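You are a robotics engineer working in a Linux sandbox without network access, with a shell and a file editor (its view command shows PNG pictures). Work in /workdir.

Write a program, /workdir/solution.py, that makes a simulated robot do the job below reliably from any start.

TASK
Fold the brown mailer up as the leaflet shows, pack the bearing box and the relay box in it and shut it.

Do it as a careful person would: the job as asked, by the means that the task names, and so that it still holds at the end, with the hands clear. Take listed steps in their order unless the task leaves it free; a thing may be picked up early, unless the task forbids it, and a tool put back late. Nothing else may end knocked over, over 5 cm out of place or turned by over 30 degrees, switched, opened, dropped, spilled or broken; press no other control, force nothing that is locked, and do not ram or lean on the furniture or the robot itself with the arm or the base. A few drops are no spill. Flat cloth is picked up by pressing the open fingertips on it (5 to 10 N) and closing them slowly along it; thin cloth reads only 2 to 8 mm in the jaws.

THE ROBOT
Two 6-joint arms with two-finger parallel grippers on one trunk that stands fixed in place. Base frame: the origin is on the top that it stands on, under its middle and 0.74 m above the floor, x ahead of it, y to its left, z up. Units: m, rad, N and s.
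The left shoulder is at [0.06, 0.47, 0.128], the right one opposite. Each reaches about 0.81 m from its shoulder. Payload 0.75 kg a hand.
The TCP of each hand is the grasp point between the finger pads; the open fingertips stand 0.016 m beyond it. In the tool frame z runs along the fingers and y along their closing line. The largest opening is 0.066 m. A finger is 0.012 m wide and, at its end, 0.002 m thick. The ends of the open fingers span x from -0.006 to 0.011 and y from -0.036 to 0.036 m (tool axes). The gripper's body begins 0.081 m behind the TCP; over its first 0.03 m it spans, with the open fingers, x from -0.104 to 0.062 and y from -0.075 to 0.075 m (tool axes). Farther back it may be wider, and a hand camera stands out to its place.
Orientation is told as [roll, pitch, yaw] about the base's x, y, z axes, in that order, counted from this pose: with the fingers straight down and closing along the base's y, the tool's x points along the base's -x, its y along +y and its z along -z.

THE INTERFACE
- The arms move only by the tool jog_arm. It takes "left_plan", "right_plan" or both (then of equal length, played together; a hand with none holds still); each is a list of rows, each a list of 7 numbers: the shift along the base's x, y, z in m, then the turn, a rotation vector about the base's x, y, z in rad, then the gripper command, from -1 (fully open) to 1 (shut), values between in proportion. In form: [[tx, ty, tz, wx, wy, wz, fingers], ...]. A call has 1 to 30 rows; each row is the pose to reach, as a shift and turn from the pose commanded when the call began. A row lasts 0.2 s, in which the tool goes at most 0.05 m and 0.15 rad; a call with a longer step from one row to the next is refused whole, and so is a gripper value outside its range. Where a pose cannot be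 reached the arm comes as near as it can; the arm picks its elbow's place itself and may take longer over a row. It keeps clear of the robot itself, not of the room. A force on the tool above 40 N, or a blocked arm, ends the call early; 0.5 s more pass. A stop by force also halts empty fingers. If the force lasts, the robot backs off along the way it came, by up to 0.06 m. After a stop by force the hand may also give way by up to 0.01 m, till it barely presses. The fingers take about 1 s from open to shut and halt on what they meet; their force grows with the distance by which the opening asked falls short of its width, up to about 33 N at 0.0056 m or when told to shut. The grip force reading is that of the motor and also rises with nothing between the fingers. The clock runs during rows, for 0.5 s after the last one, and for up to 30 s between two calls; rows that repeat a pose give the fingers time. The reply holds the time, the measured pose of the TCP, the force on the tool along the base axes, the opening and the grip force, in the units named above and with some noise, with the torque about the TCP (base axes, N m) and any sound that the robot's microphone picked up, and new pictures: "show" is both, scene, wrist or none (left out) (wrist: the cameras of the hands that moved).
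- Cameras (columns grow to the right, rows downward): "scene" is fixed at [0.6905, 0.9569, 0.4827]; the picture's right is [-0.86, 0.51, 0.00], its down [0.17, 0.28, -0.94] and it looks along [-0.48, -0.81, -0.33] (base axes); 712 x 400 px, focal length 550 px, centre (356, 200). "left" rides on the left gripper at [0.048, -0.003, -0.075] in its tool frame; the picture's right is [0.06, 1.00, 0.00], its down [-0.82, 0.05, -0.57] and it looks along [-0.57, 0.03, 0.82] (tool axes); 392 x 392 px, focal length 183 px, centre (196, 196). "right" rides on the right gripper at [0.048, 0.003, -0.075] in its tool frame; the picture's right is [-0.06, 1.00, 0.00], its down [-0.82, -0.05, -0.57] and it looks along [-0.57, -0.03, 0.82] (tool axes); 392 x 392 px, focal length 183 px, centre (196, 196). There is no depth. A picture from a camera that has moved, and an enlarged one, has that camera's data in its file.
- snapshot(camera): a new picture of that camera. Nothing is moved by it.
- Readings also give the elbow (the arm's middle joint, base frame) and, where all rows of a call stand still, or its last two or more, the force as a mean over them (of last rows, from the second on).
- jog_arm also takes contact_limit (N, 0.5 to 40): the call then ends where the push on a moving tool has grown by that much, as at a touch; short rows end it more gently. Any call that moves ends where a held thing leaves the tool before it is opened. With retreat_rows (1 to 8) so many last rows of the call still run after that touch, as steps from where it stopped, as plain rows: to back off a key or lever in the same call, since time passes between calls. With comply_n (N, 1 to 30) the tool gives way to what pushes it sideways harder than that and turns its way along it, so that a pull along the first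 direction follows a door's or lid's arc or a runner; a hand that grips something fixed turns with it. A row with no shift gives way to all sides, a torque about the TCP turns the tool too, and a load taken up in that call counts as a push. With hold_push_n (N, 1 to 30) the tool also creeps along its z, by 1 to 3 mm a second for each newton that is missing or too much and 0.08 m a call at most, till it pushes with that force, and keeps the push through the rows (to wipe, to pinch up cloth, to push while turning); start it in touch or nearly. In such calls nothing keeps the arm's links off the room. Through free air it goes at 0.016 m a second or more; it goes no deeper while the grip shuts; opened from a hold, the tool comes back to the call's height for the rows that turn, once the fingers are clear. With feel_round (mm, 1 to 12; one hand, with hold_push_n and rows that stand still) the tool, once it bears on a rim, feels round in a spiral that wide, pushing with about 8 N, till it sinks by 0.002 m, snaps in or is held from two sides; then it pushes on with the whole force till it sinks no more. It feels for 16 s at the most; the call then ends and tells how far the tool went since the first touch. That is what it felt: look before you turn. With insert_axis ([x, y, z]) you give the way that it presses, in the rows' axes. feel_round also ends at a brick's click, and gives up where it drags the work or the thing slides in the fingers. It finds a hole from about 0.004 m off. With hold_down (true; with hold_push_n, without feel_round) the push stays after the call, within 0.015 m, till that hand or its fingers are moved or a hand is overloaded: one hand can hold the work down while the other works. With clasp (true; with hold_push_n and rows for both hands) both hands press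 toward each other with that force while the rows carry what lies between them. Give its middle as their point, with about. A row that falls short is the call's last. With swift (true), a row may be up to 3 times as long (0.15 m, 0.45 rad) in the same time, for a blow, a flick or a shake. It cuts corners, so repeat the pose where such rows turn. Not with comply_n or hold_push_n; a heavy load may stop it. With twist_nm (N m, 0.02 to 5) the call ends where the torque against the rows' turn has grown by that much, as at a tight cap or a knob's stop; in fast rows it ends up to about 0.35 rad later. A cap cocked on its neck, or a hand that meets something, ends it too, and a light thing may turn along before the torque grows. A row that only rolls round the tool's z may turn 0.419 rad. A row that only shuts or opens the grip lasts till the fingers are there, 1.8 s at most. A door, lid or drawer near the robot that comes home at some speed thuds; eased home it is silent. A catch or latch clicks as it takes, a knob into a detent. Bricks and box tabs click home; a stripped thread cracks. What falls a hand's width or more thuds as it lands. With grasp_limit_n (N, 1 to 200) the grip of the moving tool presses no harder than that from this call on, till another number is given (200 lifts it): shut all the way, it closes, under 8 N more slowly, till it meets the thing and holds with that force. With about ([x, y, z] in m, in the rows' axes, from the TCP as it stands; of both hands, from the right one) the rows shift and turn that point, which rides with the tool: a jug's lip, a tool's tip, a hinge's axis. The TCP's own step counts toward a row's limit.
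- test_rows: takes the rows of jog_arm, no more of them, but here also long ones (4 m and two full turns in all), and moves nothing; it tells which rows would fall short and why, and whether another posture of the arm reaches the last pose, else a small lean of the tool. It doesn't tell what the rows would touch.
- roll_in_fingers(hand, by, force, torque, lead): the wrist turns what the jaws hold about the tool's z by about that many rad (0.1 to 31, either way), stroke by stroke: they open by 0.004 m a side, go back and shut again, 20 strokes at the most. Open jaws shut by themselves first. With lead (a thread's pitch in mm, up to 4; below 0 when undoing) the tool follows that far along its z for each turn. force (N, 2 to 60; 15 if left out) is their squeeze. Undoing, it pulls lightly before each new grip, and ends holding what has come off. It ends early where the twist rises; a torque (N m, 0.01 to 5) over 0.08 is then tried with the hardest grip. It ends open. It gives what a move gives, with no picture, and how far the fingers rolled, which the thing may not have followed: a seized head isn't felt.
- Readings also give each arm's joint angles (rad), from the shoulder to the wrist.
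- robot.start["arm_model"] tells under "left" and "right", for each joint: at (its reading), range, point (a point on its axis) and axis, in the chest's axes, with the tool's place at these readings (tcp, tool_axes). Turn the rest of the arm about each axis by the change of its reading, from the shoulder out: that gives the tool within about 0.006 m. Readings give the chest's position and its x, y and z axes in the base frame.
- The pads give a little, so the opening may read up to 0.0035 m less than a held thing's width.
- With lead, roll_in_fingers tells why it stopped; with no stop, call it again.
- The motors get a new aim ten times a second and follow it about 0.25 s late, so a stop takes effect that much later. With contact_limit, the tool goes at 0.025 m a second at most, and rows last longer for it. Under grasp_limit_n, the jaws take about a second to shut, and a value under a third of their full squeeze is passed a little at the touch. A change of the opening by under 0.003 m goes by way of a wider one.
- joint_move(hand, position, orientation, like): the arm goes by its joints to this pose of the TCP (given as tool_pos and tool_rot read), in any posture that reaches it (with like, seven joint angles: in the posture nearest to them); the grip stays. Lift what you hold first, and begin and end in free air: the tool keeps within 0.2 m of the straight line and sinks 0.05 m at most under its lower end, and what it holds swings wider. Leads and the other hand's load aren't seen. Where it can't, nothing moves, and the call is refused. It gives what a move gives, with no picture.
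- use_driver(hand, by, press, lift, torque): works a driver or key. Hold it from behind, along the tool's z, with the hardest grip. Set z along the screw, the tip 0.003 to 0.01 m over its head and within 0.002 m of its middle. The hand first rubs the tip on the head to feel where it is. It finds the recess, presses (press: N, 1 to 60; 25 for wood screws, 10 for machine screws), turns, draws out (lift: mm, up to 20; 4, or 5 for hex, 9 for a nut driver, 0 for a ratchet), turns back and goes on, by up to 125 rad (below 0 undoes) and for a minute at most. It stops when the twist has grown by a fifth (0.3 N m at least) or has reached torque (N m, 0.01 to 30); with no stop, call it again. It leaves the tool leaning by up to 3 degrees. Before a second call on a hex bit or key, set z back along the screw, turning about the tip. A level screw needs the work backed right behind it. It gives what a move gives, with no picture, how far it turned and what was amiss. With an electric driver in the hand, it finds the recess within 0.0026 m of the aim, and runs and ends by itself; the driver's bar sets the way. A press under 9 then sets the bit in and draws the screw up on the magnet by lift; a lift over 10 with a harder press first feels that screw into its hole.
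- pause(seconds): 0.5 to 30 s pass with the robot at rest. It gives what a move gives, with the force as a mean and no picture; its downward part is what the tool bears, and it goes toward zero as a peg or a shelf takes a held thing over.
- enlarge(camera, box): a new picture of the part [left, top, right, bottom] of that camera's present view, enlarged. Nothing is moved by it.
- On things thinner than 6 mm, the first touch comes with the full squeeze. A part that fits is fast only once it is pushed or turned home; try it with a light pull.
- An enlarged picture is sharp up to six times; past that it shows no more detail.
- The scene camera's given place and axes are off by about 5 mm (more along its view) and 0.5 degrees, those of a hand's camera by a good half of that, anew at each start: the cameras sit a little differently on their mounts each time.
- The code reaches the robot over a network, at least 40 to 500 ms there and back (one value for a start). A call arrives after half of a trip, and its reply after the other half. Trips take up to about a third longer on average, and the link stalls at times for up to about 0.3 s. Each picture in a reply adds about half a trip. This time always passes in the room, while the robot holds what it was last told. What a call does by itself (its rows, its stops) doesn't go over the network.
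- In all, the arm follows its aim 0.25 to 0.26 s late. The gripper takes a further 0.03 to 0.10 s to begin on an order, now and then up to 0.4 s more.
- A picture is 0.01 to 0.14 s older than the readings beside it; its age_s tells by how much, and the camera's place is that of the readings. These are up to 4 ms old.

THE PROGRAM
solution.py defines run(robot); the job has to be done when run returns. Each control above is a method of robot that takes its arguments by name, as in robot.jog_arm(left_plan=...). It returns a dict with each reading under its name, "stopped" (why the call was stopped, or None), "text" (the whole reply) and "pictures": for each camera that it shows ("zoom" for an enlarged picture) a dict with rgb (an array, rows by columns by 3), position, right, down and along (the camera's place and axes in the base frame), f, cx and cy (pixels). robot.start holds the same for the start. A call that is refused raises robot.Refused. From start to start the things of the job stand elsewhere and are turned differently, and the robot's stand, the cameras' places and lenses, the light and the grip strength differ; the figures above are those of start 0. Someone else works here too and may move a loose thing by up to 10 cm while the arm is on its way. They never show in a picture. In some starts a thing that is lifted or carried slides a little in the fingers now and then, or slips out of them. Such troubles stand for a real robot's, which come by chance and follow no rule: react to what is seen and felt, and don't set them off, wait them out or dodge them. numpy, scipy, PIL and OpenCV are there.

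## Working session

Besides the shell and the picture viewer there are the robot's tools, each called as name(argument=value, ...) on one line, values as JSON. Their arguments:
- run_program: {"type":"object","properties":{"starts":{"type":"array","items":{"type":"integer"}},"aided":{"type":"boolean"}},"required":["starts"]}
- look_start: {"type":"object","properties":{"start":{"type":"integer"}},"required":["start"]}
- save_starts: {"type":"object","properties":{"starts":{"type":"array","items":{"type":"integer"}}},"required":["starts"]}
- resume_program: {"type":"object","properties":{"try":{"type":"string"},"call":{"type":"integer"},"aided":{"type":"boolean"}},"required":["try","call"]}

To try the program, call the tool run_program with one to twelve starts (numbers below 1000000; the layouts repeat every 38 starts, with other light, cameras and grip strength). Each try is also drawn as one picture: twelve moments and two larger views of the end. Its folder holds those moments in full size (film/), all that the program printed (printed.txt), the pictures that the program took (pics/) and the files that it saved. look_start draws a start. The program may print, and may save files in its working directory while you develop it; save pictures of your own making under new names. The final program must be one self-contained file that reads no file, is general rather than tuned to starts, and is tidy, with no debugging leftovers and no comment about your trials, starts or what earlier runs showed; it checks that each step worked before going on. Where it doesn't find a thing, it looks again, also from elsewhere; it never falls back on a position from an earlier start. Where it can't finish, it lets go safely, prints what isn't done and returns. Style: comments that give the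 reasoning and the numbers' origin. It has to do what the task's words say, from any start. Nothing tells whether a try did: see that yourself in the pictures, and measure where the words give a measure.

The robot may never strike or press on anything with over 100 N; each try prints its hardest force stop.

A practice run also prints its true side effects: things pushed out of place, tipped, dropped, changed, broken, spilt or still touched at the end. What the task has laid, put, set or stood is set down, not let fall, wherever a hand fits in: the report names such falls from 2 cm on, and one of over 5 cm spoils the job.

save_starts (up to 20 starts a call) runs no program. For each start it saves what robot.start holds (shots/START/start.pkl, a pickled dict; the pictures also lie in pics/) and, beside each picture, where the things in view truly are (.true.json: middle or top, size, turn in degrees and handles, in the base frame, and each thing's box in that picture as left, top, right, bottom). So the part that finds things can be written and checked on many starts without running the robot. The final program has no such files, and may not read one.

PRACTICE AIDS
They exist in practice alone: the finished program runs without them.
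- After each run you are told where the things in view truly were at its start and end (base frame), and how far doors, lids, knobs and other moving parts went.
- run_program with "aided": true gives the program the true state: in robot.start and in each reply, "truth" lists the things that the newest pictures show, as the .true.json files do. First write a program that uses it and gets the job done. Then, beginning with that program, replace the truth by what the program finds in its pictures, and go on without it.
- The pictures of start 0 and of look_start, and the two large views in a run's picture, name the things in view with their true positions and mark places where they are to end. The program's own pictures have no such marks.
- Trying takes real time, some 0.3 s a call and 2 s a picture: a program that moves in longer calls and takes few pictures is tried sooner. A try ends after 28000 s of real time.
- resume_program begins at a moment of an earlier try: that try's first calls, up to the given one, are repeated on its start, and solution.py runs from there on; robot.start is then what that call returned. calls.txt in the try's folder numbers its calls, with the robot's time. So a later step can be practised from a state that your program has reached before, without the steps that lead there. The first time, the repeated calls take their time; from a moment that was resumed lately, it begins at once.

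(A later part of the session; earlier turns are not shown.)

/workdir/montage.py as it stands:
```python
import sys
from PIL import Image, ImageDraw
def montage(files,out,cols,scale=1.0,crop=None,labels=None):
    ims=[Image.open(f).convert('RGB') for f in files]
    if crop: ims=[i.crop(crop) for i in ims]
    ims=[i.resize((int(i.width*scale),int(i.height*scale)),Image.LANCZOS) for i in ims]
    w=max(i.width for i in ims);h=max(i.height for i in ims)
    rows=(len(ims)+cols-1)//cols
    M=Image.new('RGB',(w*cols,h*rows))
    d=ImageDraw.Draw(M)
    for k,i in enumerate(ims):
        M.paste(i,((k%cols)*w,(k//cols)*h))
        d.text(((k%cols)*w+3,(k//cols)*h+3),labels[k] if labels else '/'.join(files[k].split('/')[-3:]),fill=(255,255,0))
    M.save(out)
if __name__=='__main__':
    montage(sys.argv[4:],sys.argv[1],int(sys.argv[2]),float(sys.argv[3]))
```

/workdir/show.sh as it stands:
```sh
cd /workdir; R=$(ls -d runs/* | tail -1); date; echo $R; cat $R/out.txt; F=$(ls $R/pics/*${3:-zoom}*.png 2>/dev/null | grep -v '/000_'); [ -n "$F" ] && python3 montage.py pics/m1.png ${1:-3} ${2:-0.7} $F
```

resume_program(try="012_start15", call=11, aided=true)

```text
start 15: the program ran to its end; ended at 74 s after 22 calls; force stops 0; side effects: spares mailer is still touched; spares mailer back is still touched; picture: runs/015_start15/film.png
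truly, at the start (base frame, m): brown mailer middle [0.168, -0.023, 0.002], turned 90.0 degrees; bearing box middle [0.031, -0.185, 0.008], turned 96.0 degrees; brown mailer inside top [0.164, -0.023, 0.003], turned 90.0 degrees; relay box middle [0.049, 0.185, 0.009], turned -166.0 degrees; brown mailer right front ear middle [0.25, 0.09, 0.002], turned to -0.0 degrees (shut 90.0, open 0.0); brown mailer front wall middle [0.251, -0.023, 0.002], turned to 0.0 degrees (shut 90.0, open 0.0); brown mailer left front ear middle [0.249, -0.137, 0.002], turned to -0.0 degrees (shut 90.0, open 0.0); brown mailer right outer wall middle [0.168, 0.1, 0.002], turned to -0.0 degrees (shut 90.0, open 0.0); brown mailer right wall top middle [0.168, 0.133, 0.002], turned to 0.0 degrees (shut 90.0, open 0.0); brown mailer left inner wall middle [0.167, -0.211, 0.002], turned to 0.0 degrees (shut 90.0, open 0.0); brown mailer right inner wall middle [0.168, 0.165, 0.002], turned to 0.0 degrees (shut 90.0, open 0.0); brown mailer left wall top middle [0.167, -0.179, 0.002], turned to 0.0 degrees (shut 90.0, open 0.0); brown mailer left outer wall middle [0.167, -0.146, 0.002], turned to -0.0 degrees (shut 90.0, open 0.0); brown mailer right back ear middle [0.086, 0.091, 0.002], turned to 0.0 degrees (shut 90.0, open 0.0); brown mailer back wall middle [0.084, -0.023, 0.002], turned to -0.0 degrees (shut 90.0, open 0.0); brown mailer left back ear middle [0.085, -0.137, 0.002], turned to 0.0 degrees (shut 90.0, open 0.0)
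truly, at the end (base frame, m): brown mailer middle [0.2, -0.011, 0.002], turned 93.0 degrees; bearing box middle [0.031, -0.185, 0.008], turned 96.0 degrees; brown mailer inside top [0.196, -0.011, 0.003], turned 93.0 degrees; relay box middle [0.049, 0.185, 0.009], turned -166.0 degrees; brown mailer back wall middle [0.116, -0.016, 0.002], turned to 0.0 degrees (shut 90.0, open 0.0); brown mailer front wall middle [0.258, -0.008, 0.03], turned to 80.0 degrees (shut 90.0, open 0.0); brown mailer right front ear middle [0.254, 0.105, 0.029], turned to -5.2 degrees (shut 90.0, open 0.0); brown mailer right inner wall middle [0.19, 0.177, 0.002], turned to -0.0 degrees (shut 90.0, open 0.0); brown mailer left back ear middle [0.123, -0.129, 0.002], turned to 0.3 degrees (shut 90.0, open 0.0); brown mailer right wall top middle [0.191, 0.145, 0.002], turned to 0.5 degrees (shut 90.0, open 0.0); brown mailer left outer wall middle [0.206, -0.134, 0.002], turned to 0.3 degrees (shut 90.0, open 0.0); brown mailer right back ear middle [0.112, 0.098, 0.002], turned to 0.1 degrees (shut 90.0, open 0.0); brown mailer right outer wall middle [0.193, 0.112, 0.002], turned to 0.1 degrees (shut 90.0, open 0.0); brown mailer lid middle [0.034, -0.02, 0.002], turned to 0.0 degrees (shut 90.0, open 0.0); brown mailer left front ear middle [0.266, -0.121, 0.029], turned to -5.2 degrees (shut 90.0, open 0.0); brown mailer left wall top middle [0.208, -0.167, 0.002], turned to 0.7 degrees (shut 90.0, open 0.0)
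truly, parts that move: brown mailer right front ear turns from 90 (shut) to 0 (open) degrees: -0 at the start, -15.9 to 0.1 on the way, -5.2 at the end; brown mailer front wall turns from 90 (shut) to 0 (open) degrees: 0 at the start, 0 to 142.9 on the way, 80 at the end; brown mailer left front ear turns from 90 (shut) to 0 (open) degrees: -0 at the start, -15.9 to 0.1 on the way, -5.2 at the end; brown mailer right outer wall turns from 90 (shut) to 0 (open) degrees: -0 at the start, -0 to 0.3 on the way, 0.1 at the end; brown mailer right wall top turns from 90 (shut) to 0 (open) degrees: 0 at the start, 0 to 0.6 on the way, 0.5 at the end; brown mailer left inner wall turns from 90 (shut) to 0 (open) degrees: 0 at the start, 0 to 0 on the way, -0 at the end; brown mailer right inner wall turns from 90 (shut) to 0 (open) degrees: 0 at the start, 0 to 0 on the way, -0 at the end; brown mailer left wall top turns from 90 (shut) to 0 (open) degrees: 0 at the start, 0 to 0.8 on the way, 0.7 at the end
```

```bash
sh /workdir/show.sh 1 1 _
```

```text
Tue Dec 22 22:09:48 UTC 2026
runs/015_start15
13 under +[   0.8 -110.4  -17.5] aim[   0 -108  -15] F[-18 -20  -7] w0 -[-3.1 34.5  5.7] aim[ 0 33 -5] F[12  3 15] w36 |  | M [ 3 -1] 0 t0
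14 to50 +[  6.  -94.8  25.3] aim[  0 -84  32] F[-18 -20  -8] w0 | back=1 front=37 | M [4 2] 2 t1
15 to100 +[  3.4 -62.1  43.6] aim[  0 -48  44] F[-14 -16  -3] w0 | front=77 | M [2 3] 2 t0
16    back +[ -0.6 -96.8  22.2] aim[  0 -95  17] F[14 12  2] w0 | front=35 | M [2 3] 2 t0
17 to120 +[  4.7 -55.6  41.1] aim[  0 -34  39] F[-13 -15  -1] w0 | front=91 | M [0 0] 0 t0
18    back +[  0.6 -92.5  27.1] aim[  0 -91  24] F[13 11  3] w0 | front=46 | M [0 0] 0 t0
19 to120 +[  4.9 -51.8  40.6] aim[  0 -34  39] F[-12 -15   0] w0 | front=97 | M [0 0] 0 t0
20    back +[  1.2 -91.9  28.1] aim[  0 -91  24] F[13 12  1] w0 | front=48 | M [0 0] 0 t0
21 to150 +[  5.1 -35.4  27.5] aim[  0 -17  24] F[ -6 -12   5] w0 | front=135 | M [0 0] 0 t0
22    back +[  2.1 -86.3  35. ] aim[  0 -87  30] F[12 11  2] w0 | fear+=-1 fear-=-1 front=68 | M [0 0] 0 t0
23 to175 +[  0.2 -33.4  25.9] aim[  0 -10   6] F[ 2 -9 19] w0 | fear+=-9 fear-=-9 front=140 | M [0 0] 0 t0
24    back +[  0.8 -82.4  37.4] aim[  0 -81  35] F[12 10  1] w0 | front=73 | M [0 0] 0 t0
25 to190 +[ -3.6 -35.7  23.3] aim[  0 -10  -6] F[ 6 -5 27] w0 | fear+=-11 fear-=-11 front=141 | M [0 0] 0 t0
26    back +[  2.  -78.5  41.6] aim[  0 -78  37] F[12 10  1] w0 | fear+=-2 fear-=-2 front=77 | M [1 0] 0 t0
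27 to190 +[ -3.7 -33.1  24.5] aim[  0 -10  -6] F[ 5 -8 27] w0 | fear+=-15 fear-=-15 front=142 | M [0 0] 0 t0
28    back +[  2.3 -79.5  41.3] aim[  0 -78  37] F[13 11  1] w0 | fear+=-5 fear-=-5 front=80 | M [0 1] 0 t0
29 wait | fear+=-5 fear-=-5 front=80 | M [0 1] 0 t0
30 wait | fear+=-5 fear-=-5 front=80 | M [0 1] 0 t0
31 away +[179.1 -60.5  90.7] aim[180 -60  90] F[-10  -7   0] w0 | fear+=-5 fear-=-5 front=80 | M [0 0] 0 t0
MARK fup 33 74.0
```

View /workdir/pics/m1.png

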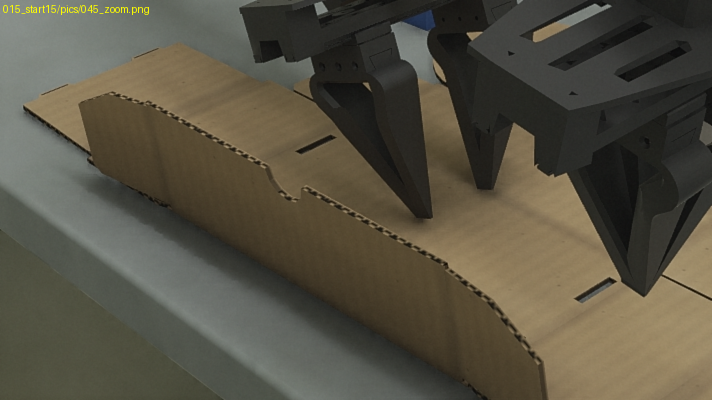

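```bash
cd /workdir; ls; cat dev/kin.py; cat dev/blank.py
```

```text
dev
montage.py
ortho.py
pics
runs
shots
show.sh
solution.py
start0
import numpy as np
from scipy.spatial.transform import Rotation as Rot
DOWN=np.diag([-1.,1.,-1.])
def rv(v): return Rot.from_rotvec(v).as_matrix()
def logR(R): return Rot.from_matrix(R).as_rotvec()
def Rz(a): return rv([0,0,a])
def pose(R,p):
    T=np.eye(4);T[:3,:3]=R;T[:3,3]=p;return T
def inv(T):
    return pose(T[:3,:3].T,-T[:3,:3].T@T[:3,3])
def read_pose(r,s):
    return pose(Rot.from_euler('xyz',r[s+'_tool_rot']).as_matrix()@DOWN,r[s+'_tool_pos'])
J6=[0,1,3,4,5,6]
def read_q(r,s): return np.array(r[s+'_joint angles'])[J6]
class Chain:
    def __init__(s,start,side):
        m=start['arm_model'][side]
        C=np.array(start['chest axes']).T; c=np.array(start['chest position'])
        s.q0=np.array(m['at'])[J6]; s.range=np.array(m['range'])[J6]
        s.pt=np.array(m['point'])[J6]@C.T+c
        s.ax=np.array(m['axis'])[J6]@C.T; s.ax/=np.linalg.norm(s.ax,axis=1)[:,None]
        s.T0=pose(Rot.from_matrix(C@np.array(m['tool_axes']).T).as_matrix(),C@m['tcp']+c)
    def fk(s,q,full=False):
        T=np.eye(4);P=[];A=[];Ts=[]
        for i in range(6):
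            P.append(T[:3,:3]@s.pt[i]+T[:3,3]);A.append(T[:3,:3]@s.ax[i])
            R=rv(s.ax[i]*(q[i]-s.q0[i])); T=T@pose(R,s.pt[i]-R@s.pt[i]);Ts.append(T)
        T=T@s.T0
        return (T,np.array(P),np.array(A)) if full else T
    def jac(s,q):
        T,P,A=s.fk(q,True)
        return T,np.vstack([np.cross(A,T[:3,3]-P).T,A.T])
    def ik(s,G,q):
        q=np.array(q,float)
        for _ in range(60):
            T,J=s.jac(q); e=np.r_[G[:3,3]-T[:3,3],logR(G[:3,:3]@T[:3,:3].T)]
            if np.abs(e).max()<1e-6: break
            d=np.linalg.solve(J.T@J+1e-6*np.eye(6),J.T@e); q+=d*min(1,.4/np.abs(d).max())
        return q
from kin import *
import cv2
from scipy.ndimage import map_coordinates
from scipy.optimize import least_squares
TH=3.
def mir(h): return h+[(-x,y) for x,y in h[::-1]]
PAN={'floor':(None,None,None,mir([(93.3,-54),(93.3,54)])),
 'front':('floor',(0,-54),(-1,0),mir([(4,-103.2),(8,-106),(11,-113.5),(90.5,-113.5),(90.5,-54)])),
 'back':('floor',(0,54),(1,0),mir([(90.5,54),(90.5,113)])),
 'lid':('back',(0,113),(1,0),mir([(83,113),(83,218.5)])),
 'flap':('lid',(0,218),(1,0),mir([(78,218),(78,249),(76.5,257),(72,264.5),(65,269.5),(56,271.5)]))}
for s,n in((1,'+'),(-1,'-')):
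    f=lambda P:[(s*x,y) for x,y in P][::s]
    PAN['fear'+n]=('front',(s*89.9,0),(0,-s),f([(90,-57.5),(90,-111.5),(116,-110),(140.7,-96),(140.7,-61.5),(136.7,-57.5)]))
    PAN['bear'+n]=('back',(s*89.9,0),(0,-s),f([(90,57.5),(136.7,57.5),(140.7,61.5),(140.7,95.5),(116,109.5),(90,111)]))
    PAN['wing'+n]=('lid',(s*82.3,0),(0,-s),f([(82.3,116),(90,117),(101,121.8),(112,130.5),(123,144),(133,160),(133,194),(82.3,212)]))
    PAN['outer'+n]=('floor',(s*93.3,0),(0,-s),f([(93.3,-54.5),(102,-55.7),(153,-55.7),(153,55.7),(102,55.7),(93.3,54.5)]))
    PAN['top'+n]=('outer'+n,(s*152.3,0),(0,-s),f([(152.3,-51.8),(159.1,-51.5),(159.1,51.5),(152.3,51.8)]))
    PAN['inner'+n]=('top'+n,(s*159.1,0),(0,-s),f([(159.1,-51.5),(217.5,-48.6),(217.5,48.6),(159.1,51.5)]))
SLOTS=[[(sx*87.3+a,sy*28.5+b) for a,b in[(-2.25,-11.4),(-2.25,11.4),(2.25,11.4),(2.25,-11.4)]] for sx in(1,-1) for sy in(1,-1)]
def inside(p):
    return any(cv2.pointPolygonTest(np.float32(v[3]),(float(p[0]),float(p[1])),False)>=0 for v in PAN.values())
def outline(step=5):
    P=[];N=[];W=[]
    for n,poly in [(n,v[3]) for n,v in PAN.items()]+[('slot',s) for s in SLOTS]:
        poly=np.array(poly,float)
        for a,b in zip(poly,np.roll(poly,-1,0)):
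            L=np.linalg.norm(b-a);t=(b-a)/L;nn=np.array([t[1],-t[0]]);k=int(L//step)
            for u in (np.arange(k)+.5)/max(k,1):
                p=a+(b-a)*u
                if n.startswith('inner') and abs(p[0])>217 and 16<abs(p[1])<41: continue
                if n=='slot' or not(inside(p+nn*1) or inside(p+nn*4)): P.append(p);N.append(nn);W.append(n)
    return np.array(P),np.array(N),np.array(W)
def campose(p): return pose(Rot.from_matrix(np.array([p['right'],p['down'],p['along']]).T).as_matrix(),p['position'])
def project(p,C,X):
    d=(X-C[:3,3])@C[:3,:3]
    return d[...,:2]/np.maximum(d[...,2:],1e-3)*p['f']+[p['cx']-.5,p['cy']-.5]
def sample(im,uv):
    return cv2.remap(im,uv[...,0].astype(np.float32),uv[...,1].astype(np.float32),cv2.INTER_LINEAR,borderMode=cv2.BORDER_CONSTANT,borderValue=0)
OP,ON,OW=outline(4)
def cardness(rgb):
    f=cv2.GaussianBlur(rgb.astype(np.float32),(0,0),.7)+4
    return np.log(f[...,0]/f[...,1]),f
def edges(p,C,X,Xn,w,thr):
    c,f=cardness(p['rgb']); im=p['rgb'].astype(np.float32)
    uv=project(p,C,X);t=project(p,C,X+np.cross(Xn,[0,0,1])*1e-3)-uv;t/=np.linalg.norm(t,axis=1)[:,None]+1e-9
    n=np.c_[t[:,1],-t[:,0]]; n*=np.sign(((project(p,C,X+Xn*1e-3)-uv)*n).sum(1))[:,None]
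    s=np.arange(-w-3,w+3.01,.25); S=uv[:,None]+n[:,None]*s[None,:,None]
    cc=sample(c,S); col=sample(im,S)
    card=(cc>thr)&(col[...,0]>60); out=[]
    for i in range(len(X)):
        tr=np.nonzero(card[i,12:-13]&~card[i,13:-12])[0]+12
        tr=[j for j in tr if card[i,j-12:j].all() and col[i,j+12].sum()>170]
        if not tr: continue
        j=min(tr,key=lambda j:abs(s[j]))
        d=np.linalg.norm(col[i,j-12:j+9]-col[i,j-12:j-8].mean(0),axis=1); h=d.max()*.5
        k=np.argmax(d>h)
        if k<1 or h<8: continue
        out.append((i,s[j-12+k-1]+.25*(h-d[k-1])/(d[k]-d[k-1])))
    I=np.array([o[0] for o in out],int);o=np.array([o[1] for o in out])
    return I,uv[I]+n[I]*o[:,None],n[I]
def fitcam(p,M,C0):
    X=np.c_[OP,np.full(len(OP),TH)]*1e-3@M[:3,:3].T+M[:3,3]; Xn=np.c_[ON,0*ON[:,0]]@M[:3,:3].T
    c,f=cardness(p['rgb']); thr=np.percentile(c[f[...,0]>70],85)-.11
    C=C0.copy()
    for w in(25,20,12,8,5,3,3):
        I,U,n=edges(p,C,X,Xn,w,thr)
        mk=lambda x:pose(rv(x[3:])@C[:3,:3],C[:3,3]+x[:3])
        fn=lambda x:((project(p,mk(x),X[I])-U)*n).sum(1)
        r=least_squares(fn,np.zeros(6),loss='cauchy',f_scale=w/8,x_scale=[.001]*3+[.005]*3); e=r.fun;C=mk(r.x)
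    return C,I,U,n,e,X
```

```bash
cd /workdir; cat dev/fw.py; cat solution.py; cat show.sh; ls runs* tries* 2>/dev/null | head -50
```

```text
from blank import *
import pickle,glob,os,time
np.set_printoptions(precision=1,suppress=True,linewidth=200)
TIP=np.array([.0025,0,.016])
def grav(ch,q):
    T,P,A=ch.fk(q,True)
    ms=[(1,.8,(P[1]+P[2])/2+(P[2]-P[1])*.2),(2,.75,(P[2]+P[4])/2),(5,.9,P[4]+T[:3,2]*.09-T[:3,0]*.01)]
    return np.array([sum(np.cross(c-P[i],[0,0,-9.81*m])@A[i] for j,m,c in ms if j>=i) for i in range(6)])
KG=np.array([0,2.8,2.,12,8,0])*1e-3;FR=np.array([3,9,8,4.5,4.7,3.5])*1e-3
class Hand:
    at=(0,0,0)
    def __init__(s,start,k):
        s.k=k;s.ch=Chain(start,k);s.off=np.zeros(6);s.mount=np.eye(4);s.gap=66.;s.side=1
        s.read(start); s.sync()
    def sag(s,q): return KG*grav(s.ch,q)
    def read(s,r):
        s.Tr=read_pose(r,s.k);s.q=s.ch.ik(s.Tr,read_q(r,s.k))
        if abs(s.q-read_q(r,s.k)).max()>.02: s.q=read_q(r,s.k)
        s.F=np.array(r.get(s.k+'_mean force',r[s.k+'_force']));s.width=r[s.k+'_grip_width']*1e3
    def sync(s):
        s.cmd=s.ch.fk(s.q-.8*s.sag(s.q)); s.aim=s.true();s.qa=s.q.copy();s.lead=np.zeros(6);s.nfree=0
    def true(s): return s.ch.fk(s.q+s.off)
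    def command(s,T):
        q=s.ch.ik(T,s.qa+s.off)-s.off; s.lead=np.clip(s.lead+5*(q-s.qa),-FR,FR);s.qa=q
        if (q<s.ch.range[:,0]+.03).any() or (q>s.ch.range[:,1]-.03).any(): raise RuntimeError('limit %s %s'%(s.k,q))
        s.worst=np.minimum(getattr(s,'worst',q),q)
        return s.ch.fk(q+s.lead-s.sag(q))
def ori(side,spin=0,out=0,back=0):
    R=rv(np.radians([-back,out,0]))@Rz(np.radians(spin))@np.diag([1.,-1,-1])
    return R if side>0 else np.diag([-1.,1,1])@R@np.diag([1.,-1,1])
def blend(A,B,t):
    R=rv(logR(B[:3,:3]@A[:3,:3].T)*t)@A[:3,:3]
    a=A[:3,3]+A[:3,:3]@TIP;b=B[:3,3]+B[:3,:3]@TIP
    return pose(R,a+(b-a)*t-R@TIP)
NAMES={'front wall':'front','back wall':'back','lid':'lid','tuck flap':'flap'}
for a,b in(('right','+'),('left','-')):
    for c,d in(('front ear','fear'),('back ear','bear'),('lid wing','wing'),('outer wall','outer'),('wall top','top'),('inner wall','inner')): NAMES[a+' '+c]=d+b
class Rig:
    def __init__(s,robot):
        s.robot=robot;st=robot.start;s.n=0;s.r=st
        s.H={k:Hand(st,k) for k in('left','right')};s.scene=dict(st['pictures']['scene']);s.scene.pop('rgb')
        s.ang={};s.things={};s.note(st);s.M=s.Mt.copy();s.Mt0=s.Mt.copy();s.sides()
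    def sides(s):
        for h in s.H.values(): h.side=int(np.sign(s.M[:3,0]@(h.ch.pt[0]-s.M[:3,3])))
        s.P,s.N=sorted(s.H.values(),key=lambda h:-h.side)
    def __getstate__(s): return {k:v for k,v in s.__dict__.items() if k not in('robot','r')}
    def note(s,r):
        s.fresh=[]
        for t in r.get('truth',[]):
            n=t['name'].replace('brown mailer ','')
            if n in NAMES: s.ang[NAMES[n]]=t['now'];s.fresh.append(NAMES[n])
            else: s.things[n]=t
            if n=='brown mailer': s.Mt=pose(Rz(np.radians(t['yaw'])),[*t['centre'][:2],0])
    def call(s,name,**kw):
        r=getattr(s.robot,name)(**kw);s.n+=1;s.note(r)
        if 'left_tool_pos' in r:
            s.r=r
            for h in s.H.values(): h.read(r)
        return r
    def mark(s,name):
        r=s.call('pause',seconds=.5)
        pickle.dump(s,open('state_%s_%d.pkl'%(name,s.n),'wb'));print('MARK',name,s.n,r['time_s'])
    def T(s,h,x,y,z,spin=0,out=0,back=0,gap=None,at=(0,0,0)):
        R=s.M[:3,:3]@ori(h.side,spin,out,back);h.at=at
        p=s.M[:3,:3]@np.array([x*h.side,y,z])*1e-3+s.M[:3,3]
        return pose(R,p-R@(TIP+np.array(at)*[1e-3,1e-3*h.side,1e-3])),gap
    def where(s,h,at=(0,0,0),T=None):
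        T=inv(s.M)@(h.true() if T is None else T); return (T[:3,3]+T[:3,:3]@(TIP+np.array(at)*[1e-3,1e-3*h.side,1e-3]))*[1e3*h.side,1e3,1e3]
    def move(s,plans,v=25,w=.13,hold=0,show='none',say=None,free=False,**kw):
        seq={}
        for h,way in plans.items():
            A=h.aim;g=h.gap;L=[]
            for wp in way:
                B,g2=wp if isinstance(wp[0],np.ndarray) else s.T(h,*wp)
                g2=g if g2 is None else g2
                n=int(max(np.linalg.norm(B[:3,3]-A[:3,3])*1e3/v,np.linalg.norm(logR(B[:3,:3]@A[:3,:3].T))/w,abs(g2-g)/14)*.999)+1
                L+=[(blend(A,B,t),g+(g2-g)*t) for t in np.arange(1,n+1)/n];A=B;g=g2
            seq[h]=L
        n=max(map(len,seq.values()))+hold
        for h in seq: seq[h]+=[seq[h][-1]]*(n-len(seq[h]))
        for i in range(0,n,30):
            a={};last={}
            for h,L in seq.items():
                rows=[]
                for T,g in L[i:i+30]:
                    C=h.command(T);rows.append([*(C[:3,3]-h.cmd[:3,3]),*logR(C[:3,:3]@h.cmd[:3,:3].T),float(np.clip(1-g/33,-1,1))])
                a[h.k+'_plan']=np.round(rows,6).tolist();last[h]=(C,T,g)
            r=s.call('jog_arm',show=show if i+30>=n else 'none',**a,**kw)
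            for h in seq: h.cmd,h.aim,h.gap=last[h]
            extra=[l for l in r['text'].split('\n') if l.split(':')[0] not in r or not(l.startswith(('left_','right_','chest','time_s','stops so far')) or 'joints allow' in l)]
            with open('log.pkl','ab') as f: pickle.dump((s.n,a,{h.k:(h.cmd,h.off) for h in s.H.values()},{k:x for k,x in r.items() if k!='pictures'}),f)
            if r['stopped'] or extra: print('  !!',s.n,extra)
            if r['stopped']:
                for h in s.H.values(): h.sync()
                break
        for h in seq:
            if h.worst[1]<-.3 or h.worst[2]<.5 or h.worst[4]<.25: print('  posture',h.k,np.round(h.worst[[1,2,4]],2).tolist())
            h.worst=h.qa
            if free and not r['stopped'] and not extra:
                h.nfree+=1;h.cmd[:3,3]+=(h.true()[:3,3]-h.aim[:3,3])/min(h.nfree,5)
        if say is not None: s.say(say,list(plans))
        return r
    def say(s,t,hs=()):
        D=inv(s.Mt0)@s.Mt
        print(s.n,t,*['%s%s aim%s F%s w%.0f'%('+-'[h.side<0],s.where(h,h.at),s.where(h,h.at,T=h.aim).round().astype(int),(s.M[:3,:3].T@h.F*[h.side,1,1]).round().astype(int),h.width) for h in hs],'|',' '.join('%s=%d'%(k,s.ang[k]) for k in sorted(s.fresh) if abs(s.ang[k])>=1),'| M',(D[:2,3]*1e3).round().astype(int),'%.0f'%np.degrees(logR(D[:3,:3])[2]),'t%s'%s.things['brown mailer'].get('tilt'))
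    def zoom(s,at=(0,30,40),r=190,name=None):
        p=s.scene;C=campose(p);X=s.M[:3,:3]@np.array(at)*1e-3+s.M[:3,3];u,v=project(p,C,X);w=r*1e-3*p['f']/np.linalg.norm(X-C[:3,3])
        z=s.call('enlarge',camera='scene',box=[int(max(0,u-w)),int(max(0,v-w*.56)),int(min(712,u+w)),int(min(400,v+w*.56))])
        return z['pictures']['zoom']
    def calibrate(s):
        obs=[]
        for wp in[(170,0,130,70,5,-10),(130,10,100,40,25,15),(150,0,120,0,0,0),(130,-10,80,-35,20,-20),(150,0,110,-70,15,5)]:
            r=s.move({s.P:[wp],s.N:[wp]},hold=1,show='wrist',free=True)
            for h in s.H.values():
                p=r['pictures'][h.k];C0=campose(p);C,I,U,n,e,X=fitcam(p,s.M,C0);ok=abs(e)<.8
                obs.append(dict(h=h,q=h.q,F=inv(h.Tr)@C0,I=I[ok],U=U[ok],n=n[ok],p=p))
        X0=np.c_[OP,np.full(len(OP),TH)]*1e-3
        sig=np.array(([.015,.015,.015,.05,.05,.05]+[.002]*3+[.005]*3)*2+[.003,.003,.01])
        def un(y):
            x=y*sig;return {h:(x[12*i:12*i+6],pose(rv(x[12*i+9:12*i+12]),x[12*i+6:12*i+9])) for i,h in enumerate(s.H.values())},s.M@pose(Rz(x[26]),[x[24],x[25],0])
        def fn(y):
            c,M=un(y);X=X0@M[:3,:3].T+M[:3,3]
            return np.concatenate([((project(o['p'],o['h'].ch.fk(o['q']+c[o['h']][0])@o['F']@c[o['h']][1],X[o['I']])-o['U'])*o['n']).sum(1) for o in obs]+[y*2])
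        r=least_squares(fn,np.zeros(27));c,s.M=un(r.x)
        for h in c:
            h.off,h.mount=c[h];h.aim=h.true();print(h.k,h.off*1e3,h.mount[:3,3]*1e3)
        print('cal rms %.2f'%r.fun.std(),[len(o['I']) for o in obs])
def resume(robot,path):
    s=pickle.load(open(glob.glob('/workdir/runs/'+path)[0],'rb'));s.robot=robot;s.r=robot.start;s.note(robot.start)
    for h in s.H.values(): h.read(robot.start)
    return s
def retruth(s):
    s.M=s.M@inv(s.Mt0)@s.Mt; s.Mt0=s.Mt.copy()
Rig.retruth=retruth
import sys; sys.path.insert(0,'/workdir/dev')
from fw import *
def run(robot):
    sys.stdout=open('out.txt','w',buffering=1)
    g=resume(robot,'012_start15/state_front*');P,N=g.P,g.N
    def arc(a,r=44): return (0,-54-r*np.cos(np.radians(a))-2*np.sin(np.radians(a)),r*np.sin(np.radians(a))-2*np.cos(np.radians(a)))
    o=(0,25,-35,0)
    g.move({P:[(0,-135,-18,*o)],N:[(125,0,25,0,20,0,66),(0,33,25,0,20,0,36),(0,33,10,0,20,0,36)]})
    g.retruth()
    g.move({P:[(0,-108,-15,*o)],N:[(0,33,-5,0,20,0,36)]},v=8,say='under')
    prev=0
    for a,b in((50,50),(100,25),(120,35),(120,35),(150,45),(175,55),(190,60),(190,60)):
        g.retruth()
        g.move({P:[(*arc(t),*o) for t in np.linspace(prev,a,7)]},v=25,say='to%d'%a)
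        if a==50 and g.ang['front']<10: return
        if b!=a: g.move({P:[(*arc(t),*o) for t in np.linspace(a,b,5)]},v=25,say='   back')
        prev=b
    for t in(3,10):
        g.call('pause',seconds=t);g.say('wait')
    g.move({P:[(0,-130,50,*o),(180,-60,90,0,10,0,0)]},say='away')
    g.zoom((0,-30,30),150)
    g.mark('fup')
cd /workdir; R=$(ls -d runs/* | tail -1); date; echo $R; cat $R/out.txt; F=$(ls $R/pics/*${3:-zoom}*.png 2>/dev/null | grep -v '/000_'); [ -n "$F" ] && python3 montage.py pics/m1.png ${1:-3} ${2:-0.7} $F
runs:
002_start0
003_start5
003_start8
004_start7
005_start15
006_start15
007_start15
007_start17
008_start15
009_start15
010_start15
011_start15
012_start15
013_start15
014_start15
015_start15
```

View /workdir/shots/15/pics/000_scene.png

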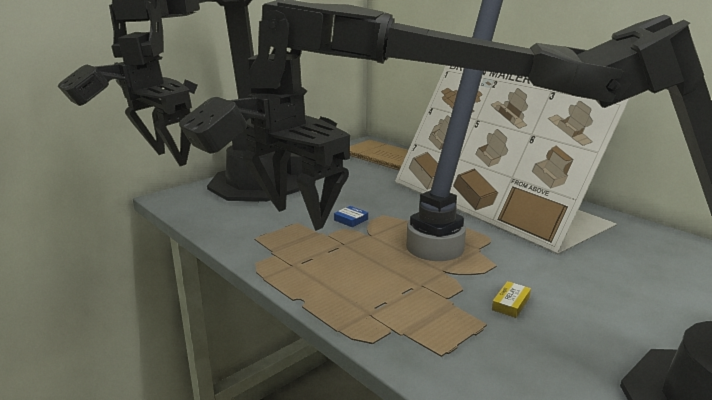

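```bash
cd /workdir; ls pics shots/15 shots/15/pics runs/015_start15 runs/015_start15/film; cat shots/15/pics/000_scene.true.json | head -c 5000; ls dev
```

```text
pics:
m1.png
ortho_003_start5.png
ortho_003_start8.png

runs/015_start15:
calls.txt
film
film.png
log.pkl
out.txt
pics
printed.txt
solution.py
state_fup_33.pkl

runs/015_start15/film:
00_15s.png
01_21s.png
02_27s.png
03_33s.png
04_38s.png
05_43s.png
06_43s.png
07_49s.png
08_54s.png
09_59s.png
10_70s.png
11_74s.png

shots/15:
pics
start.pkl

shots/15/pics:
000_left.json
000_left.png
000_left.true.json
000_right.json
000_right.png
000_right.true.json
000_scene.json
000_scene.png
000_scene.true.json
{"time_s": 0.0, "things": [{"name": "brown mailer", "centre": [0.168, -0.023, 0.002], "size": [0.186, 0.108, 0.003], "yaw": 90.0, "tilt": 0, "foot_top_z": [0.0, 0.003], "box": [292, 245, 421, 316]}, {"name": "bearing box", "centre": [0.031, -0.185, 0.008], "size": [0.048, 0.048, 0.016], "yaw": 96.0, "tilt": 0, "foot_top_z": [0.0, 0.016], "box": [334, 206, 368, 227]}, {"name": "brown mailer inside", "top": [0.164, -0.023, 0.003], "size": [0.142, 0.081], "yaw": 90.0}, {"name": "relay box", "centre": [0.049, 0.185, 0.009], "size": [0.062, 0.036, 0.017], "yaw": -166.0, "tilt": 0, "foot_top_z": [0.0, 0.017], "box": [492, 281, 531, 318]}, {"name": "brown mailer right front ear", "centre": [0.25, 0.09, 0.002], "handles": [[0.246, 0.109, 0.002]], "moves": "turns", "axis": [1.0, 0.0, 0.0], "pivot": [0.252, 0.067, 0.002], "now": -0.0, "shut_open": [90.0, 0.0], "box": [339, 315, 391, 344]}, {"name": "brown mailer front wall", "centre": [0.251, -0.023, 0.002], "moves": "turns", "axis": [0.0, -1.0, 0.0], "pivot": [0.222, -0.023, 0.002], "now": 0.0, "shut_open": [90.0, 0.0], "box": [263, 266, 369, 332]}, {"name": "brown mailer left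 front ear", "centre": [0.249, -0.137, 0.002], "handles": [[0.246, -0.155, 0.002]], "moves": "turns", "axis": [-1.0, 0.0, 0.0], "pivot": [0.252, -0.113, 0.002], "now": -0.0, "shut_open": [90.0, 0.0], "box": [255, 256, 291, 278]}, {"name": "brown mailer right outer wall", "centre": [0.168, 0.1, 0.002], "moves": "turns", "axis": [1.0, 0.0, 0.0], "pivot": [0.168, 0.07, 0.002], "now": -0.0, "shut_open": [90.0, 0.0], "box": [370, 287, 454, 336]}, {"name": "brown mailer right wall top", "centre": [0.168, 0.133, 0.002], "moves": "turns", "axis": [1.0, 0.0, 0.0], "pivot": [0.168, 0.129, 0.002], "now": 0.0, "shut_open": [90.0, 0.0], "box": [403, 304, 454, 336]}, {"name": "brown mailer left inner wall", "centre": [0.167, -0.211, 0.002], "handles": [[0.167, -0.233, 0.002]], "moves": "turns", "axis": [-1.0, 0.0, 0.0], "pivot": [0.167, -0.182, 0.002], "now": 0.0, "shut_open": [90.0, 0.0], "box": [254, 223, 318, 251]}, {"name": "brown mailer right inner wall", "centre": [0.168, 0.165, 0.002], "handles": [[0.168, 0.186, 0.002]], "moves": "turns", "axis": [1.0, 0.0, 0.0], "pivot": [0.168, 0.136, 0.002], "now": 0.0, "shut_open": [90.0, 0.0], "box": [406, 306, 487, 357]}, {"name": "brown mailer left wall top", "centre": [0.167, -0.179, 0.002], "moves": "turns", "axis": [-1.0, 0.0, 0.0], "pivot": [0.167, -0.175, 0.002], "now": 0.0, "shut_open": [90.0, 0.0], "box": [271, 233, 319, 252]}, {"name": "brown mailer left outer wall", "centre": [0.167, -0.146, 0.002], "moves": "turns", "axis": [-1.0, 0.0, 0.0], "pivot": [0.167, -0.116, 0.002], "now": -0.0, "shut_open": [90.0, 0.0], "box": [271, 233, 342, 266]}, {"name": "brown mailer right back ear", "centre": [0.086, 0.091, 0.002], "handles": [[0.09, 0.109, 0.002]], "moves": "turns", "axis": [1.0, 0.0, 0.0], "pivot": [0.083, 0.067, 0.002], "now":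 0.0, "shut_open": [90.0, 0.0], "box": [422, 273, 463, 299]}, {"name": "brown mailer back wall", "centre": [0.084, -0.023, 0.002], "moves": "turns", "axis": [0.0, 1.0, 0.0], "pivot": [0.114, -0.023, 0.002], "now": -0.0, "shut_open": [90.0, 0.0], "box": [344, 235, 446, 287]}, {"name": "brown mailer left back ear", "centre": [0.085, -0.137, 0.002], "handles": [[0.089, -0.155, 0.002]], "moves": "turns", "axis": [-1.0, 0.0, 0.0], "pivot": [0.083, -0.113, 0.002], "now": 0.0, "shut_open": [90.0, 0.0], "box": [328, 229, 367, 245]}]}__pycache__
blank.py
cal1.py
cal2.py
fw.py
ident.py
ident2.py
ident3.py
kin.py
```

```bash
cd /workdir; ls runs/002_start0/pics runs/003_start5/pics runs/003_start8/pics runs/004_start7/pics | head -80; cat runs/015_start15/out.txt | tail -30
```

```text
runs/002_start0/pics:
000_left.json
000_left.png
000_right.json
000_right.png
000_scene.json
000_scene.png
001_zoom.json
001_zoom.png
002_zoom.json
002_zoom.png
003_zoom.json
003_zoom.png
004_zoom.json
004_zoom.png
005_zoom.json
005_zoom.png
006_zoom.json
006_zoom.png
007_zoom.json
007_zoom.png
008_zoom.json
008_zoom.png

runs/003_start5/pics:
000_left.json
000_left.png
000_right.json
000_right.png
000_scene.json
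000_scene.png
001_zoom.json
001_zoom.png
002_zoom.json
002_zoom.png
003_zoom.json
003_zoom.png
004_zoom.json
004_zoom.png
005_zoom.json
005_zoom.png
006_zoom.json
006_zoom.png
007_zoom.json
007_zoom.png

runs/003_start8/pics:
000_left.json
000_left.png
000_right.json
000_right.png
000_scene.json
000_scene.png
001_zoom.json
001_zoom.png
002_zoom.json
002_zoom.png
003_zoom.json
003_zoom.png
004_zoom.json
004_zoom.png
005_zoom.json
005_zoom.png
006_zoom.json
006_zoom.png
007_zoom.json
007_zoom.png

runs/004_start7/pics:
000_left.json
000_left.png
000_right.json
000_right.png
000_scene.json
000_scene.png
004_left.json
004_left.png
005_left.json
005_left.png
007_left.json
13 under +[   0.8 -110.4  -17.5] aim[   0 -108  -15] F[-18 -20  -7] w0 -[-3.1 34.5  5.7] aim[ 0 33 -5] F[12  3 15] w36 |  | M [ 3 -1] 0 t0
14 to50 +[  6.  -94.8  25.3] aim[  0 -84  32] F[-18 -20  -8] w0 | back=1 front=37 | M [4 2] 2 t1
15 to100 +[  3.4 -62.1  43.6] aim[  0 -48  44] F[-14 -16  -3] w0 | front=77 | M [2 3] 2 t0
16    back +[ -0.6 -96.8  22.2] aim[  0 -95  17] F[14 12  2] w0 | front=35 | M [2 3] 2 t0
17 to120 +[  4.7 -55.6  41.1] aim[  0 -34  39] F[-13 -15  -1] w0 | front=91 | M [0 0] 0 t0
18    back +[  0.6 -92.5  27.1] aim[  0 -91  24] F[13 11  3] w0 | front=46 | M [0 0] 0 t0
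19 to120 +[  4.9 -51.8  40.6] aim[  0 -34  39] F[-12 -15   0] w0 | front=97 | M [0 0] 0 t0
20    back +[  1.2 -91.9  28.1] aim[  0 -91  24] F[13 12  1] w0 | front=48 | M [0 0] 0 t0
21 to150 +[  5.1 -35.4  27.5] aim[  0 -17  24] F[ -6 -12   5] w0 | front=135 | M [0 0] 0 t0
22    back +[  2.1 -86.3  35. ] aim[  0 -87  30] F[12 11  2] w0 | fear+=-1 fear-=-1 front=68 | M [0 0] 0 t0
23 to175 +[  0.2 -33.4  25.9] aim[  0 -10   6] F[ 2 -9 19] w0 | fear+=-9 fear-=-9 front=140 | M [0 0] 0 t0
24    back +[  0.8 -82.4  37.4] aim[  0 -81  35] F[12 10  1] w0 | front=73 | M [0 0] 0 t0
25 to190 +[ -3.6 -35.7  23.3] aim[  0 -10  -6] F[ 6 -5 27] w0 | fear+=-11 fear-=-11 front=141 | M [0 0] 0 t0
26    back +[  2.  -78.5  41.6] aim[  0 -78  37] F[12 10  1] w0 | fear+=-2 fear-=-2 front=77 | M [1 0] 0 t0
27 to190 +[ -3.7 -33.1  24.5] aim[  0 -10  -6] F[ 5 -8 27] w0 | fear+=-15 fear-=-15 front=142 | M [0 0] 0 t0
28    back +[  2.3 -79.5  41.3] aim[  0 -78  37] F[13 11  1] w0 | fear+=-5 fear-=-5 front=80 | M [0 1] 0 t0
29 wait | fear+=-5 fear-=-5 front=80 | M [0 1] 0 t0
30 wait | fear+=-5 fear-=-5 front=80 | M [0 1] 0 t0
31 away +[179.1 -60.5  90.7] aim[180 -60  90] F[-10  -7   0] w0 | fear+=-5 fear-=-5 front=80 | M [0 0] 0 t0
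MARK fup 33 74.0
```

```bash
cd /workdir; cat montage.py; python3 montage.py pics/m1.png 4 0.55 runs/002_start0/pics/*zoom.png runs/003_start8/pics/*zoom.png
```

```text
import sys
from PIL import Image, ImageDraw
def montage(files,out,cols,scale=1.0,crop=None,labels=None):
    ims=[Image.open(f).convert('RGB') for f in files]
    if crop: ims=[i.crop(crop) for i in ims]
    ims=[i.resize((int(i.width*scale),int(i.height*scale)),Image.LANCZOS) for i in ims]
    w=max(i.width for i in ims);h=max(i.height for i in ims)
    rows=(len(ims)+cols-1)//cols
    M=Image.new('RGB',(w*cols,h*rows))
    d=ImageDraw.Draw(M)
    for k,i in enumerate(ims):
        M.paste(i,((k%cols)*w,(k//cols)*h))
        d.text(((k%cols)*w+3,(k//cols)*h+3),labels[k] if labels else '/'.join(files[k].split('/')[-3:]),fill=(255,255,0))
    M.save(out)
if __name__=='__main__':
    montage(sys.argv[4:],sys.argv[1],int(sys.argv[2]),float(sys.argv[3]))
```

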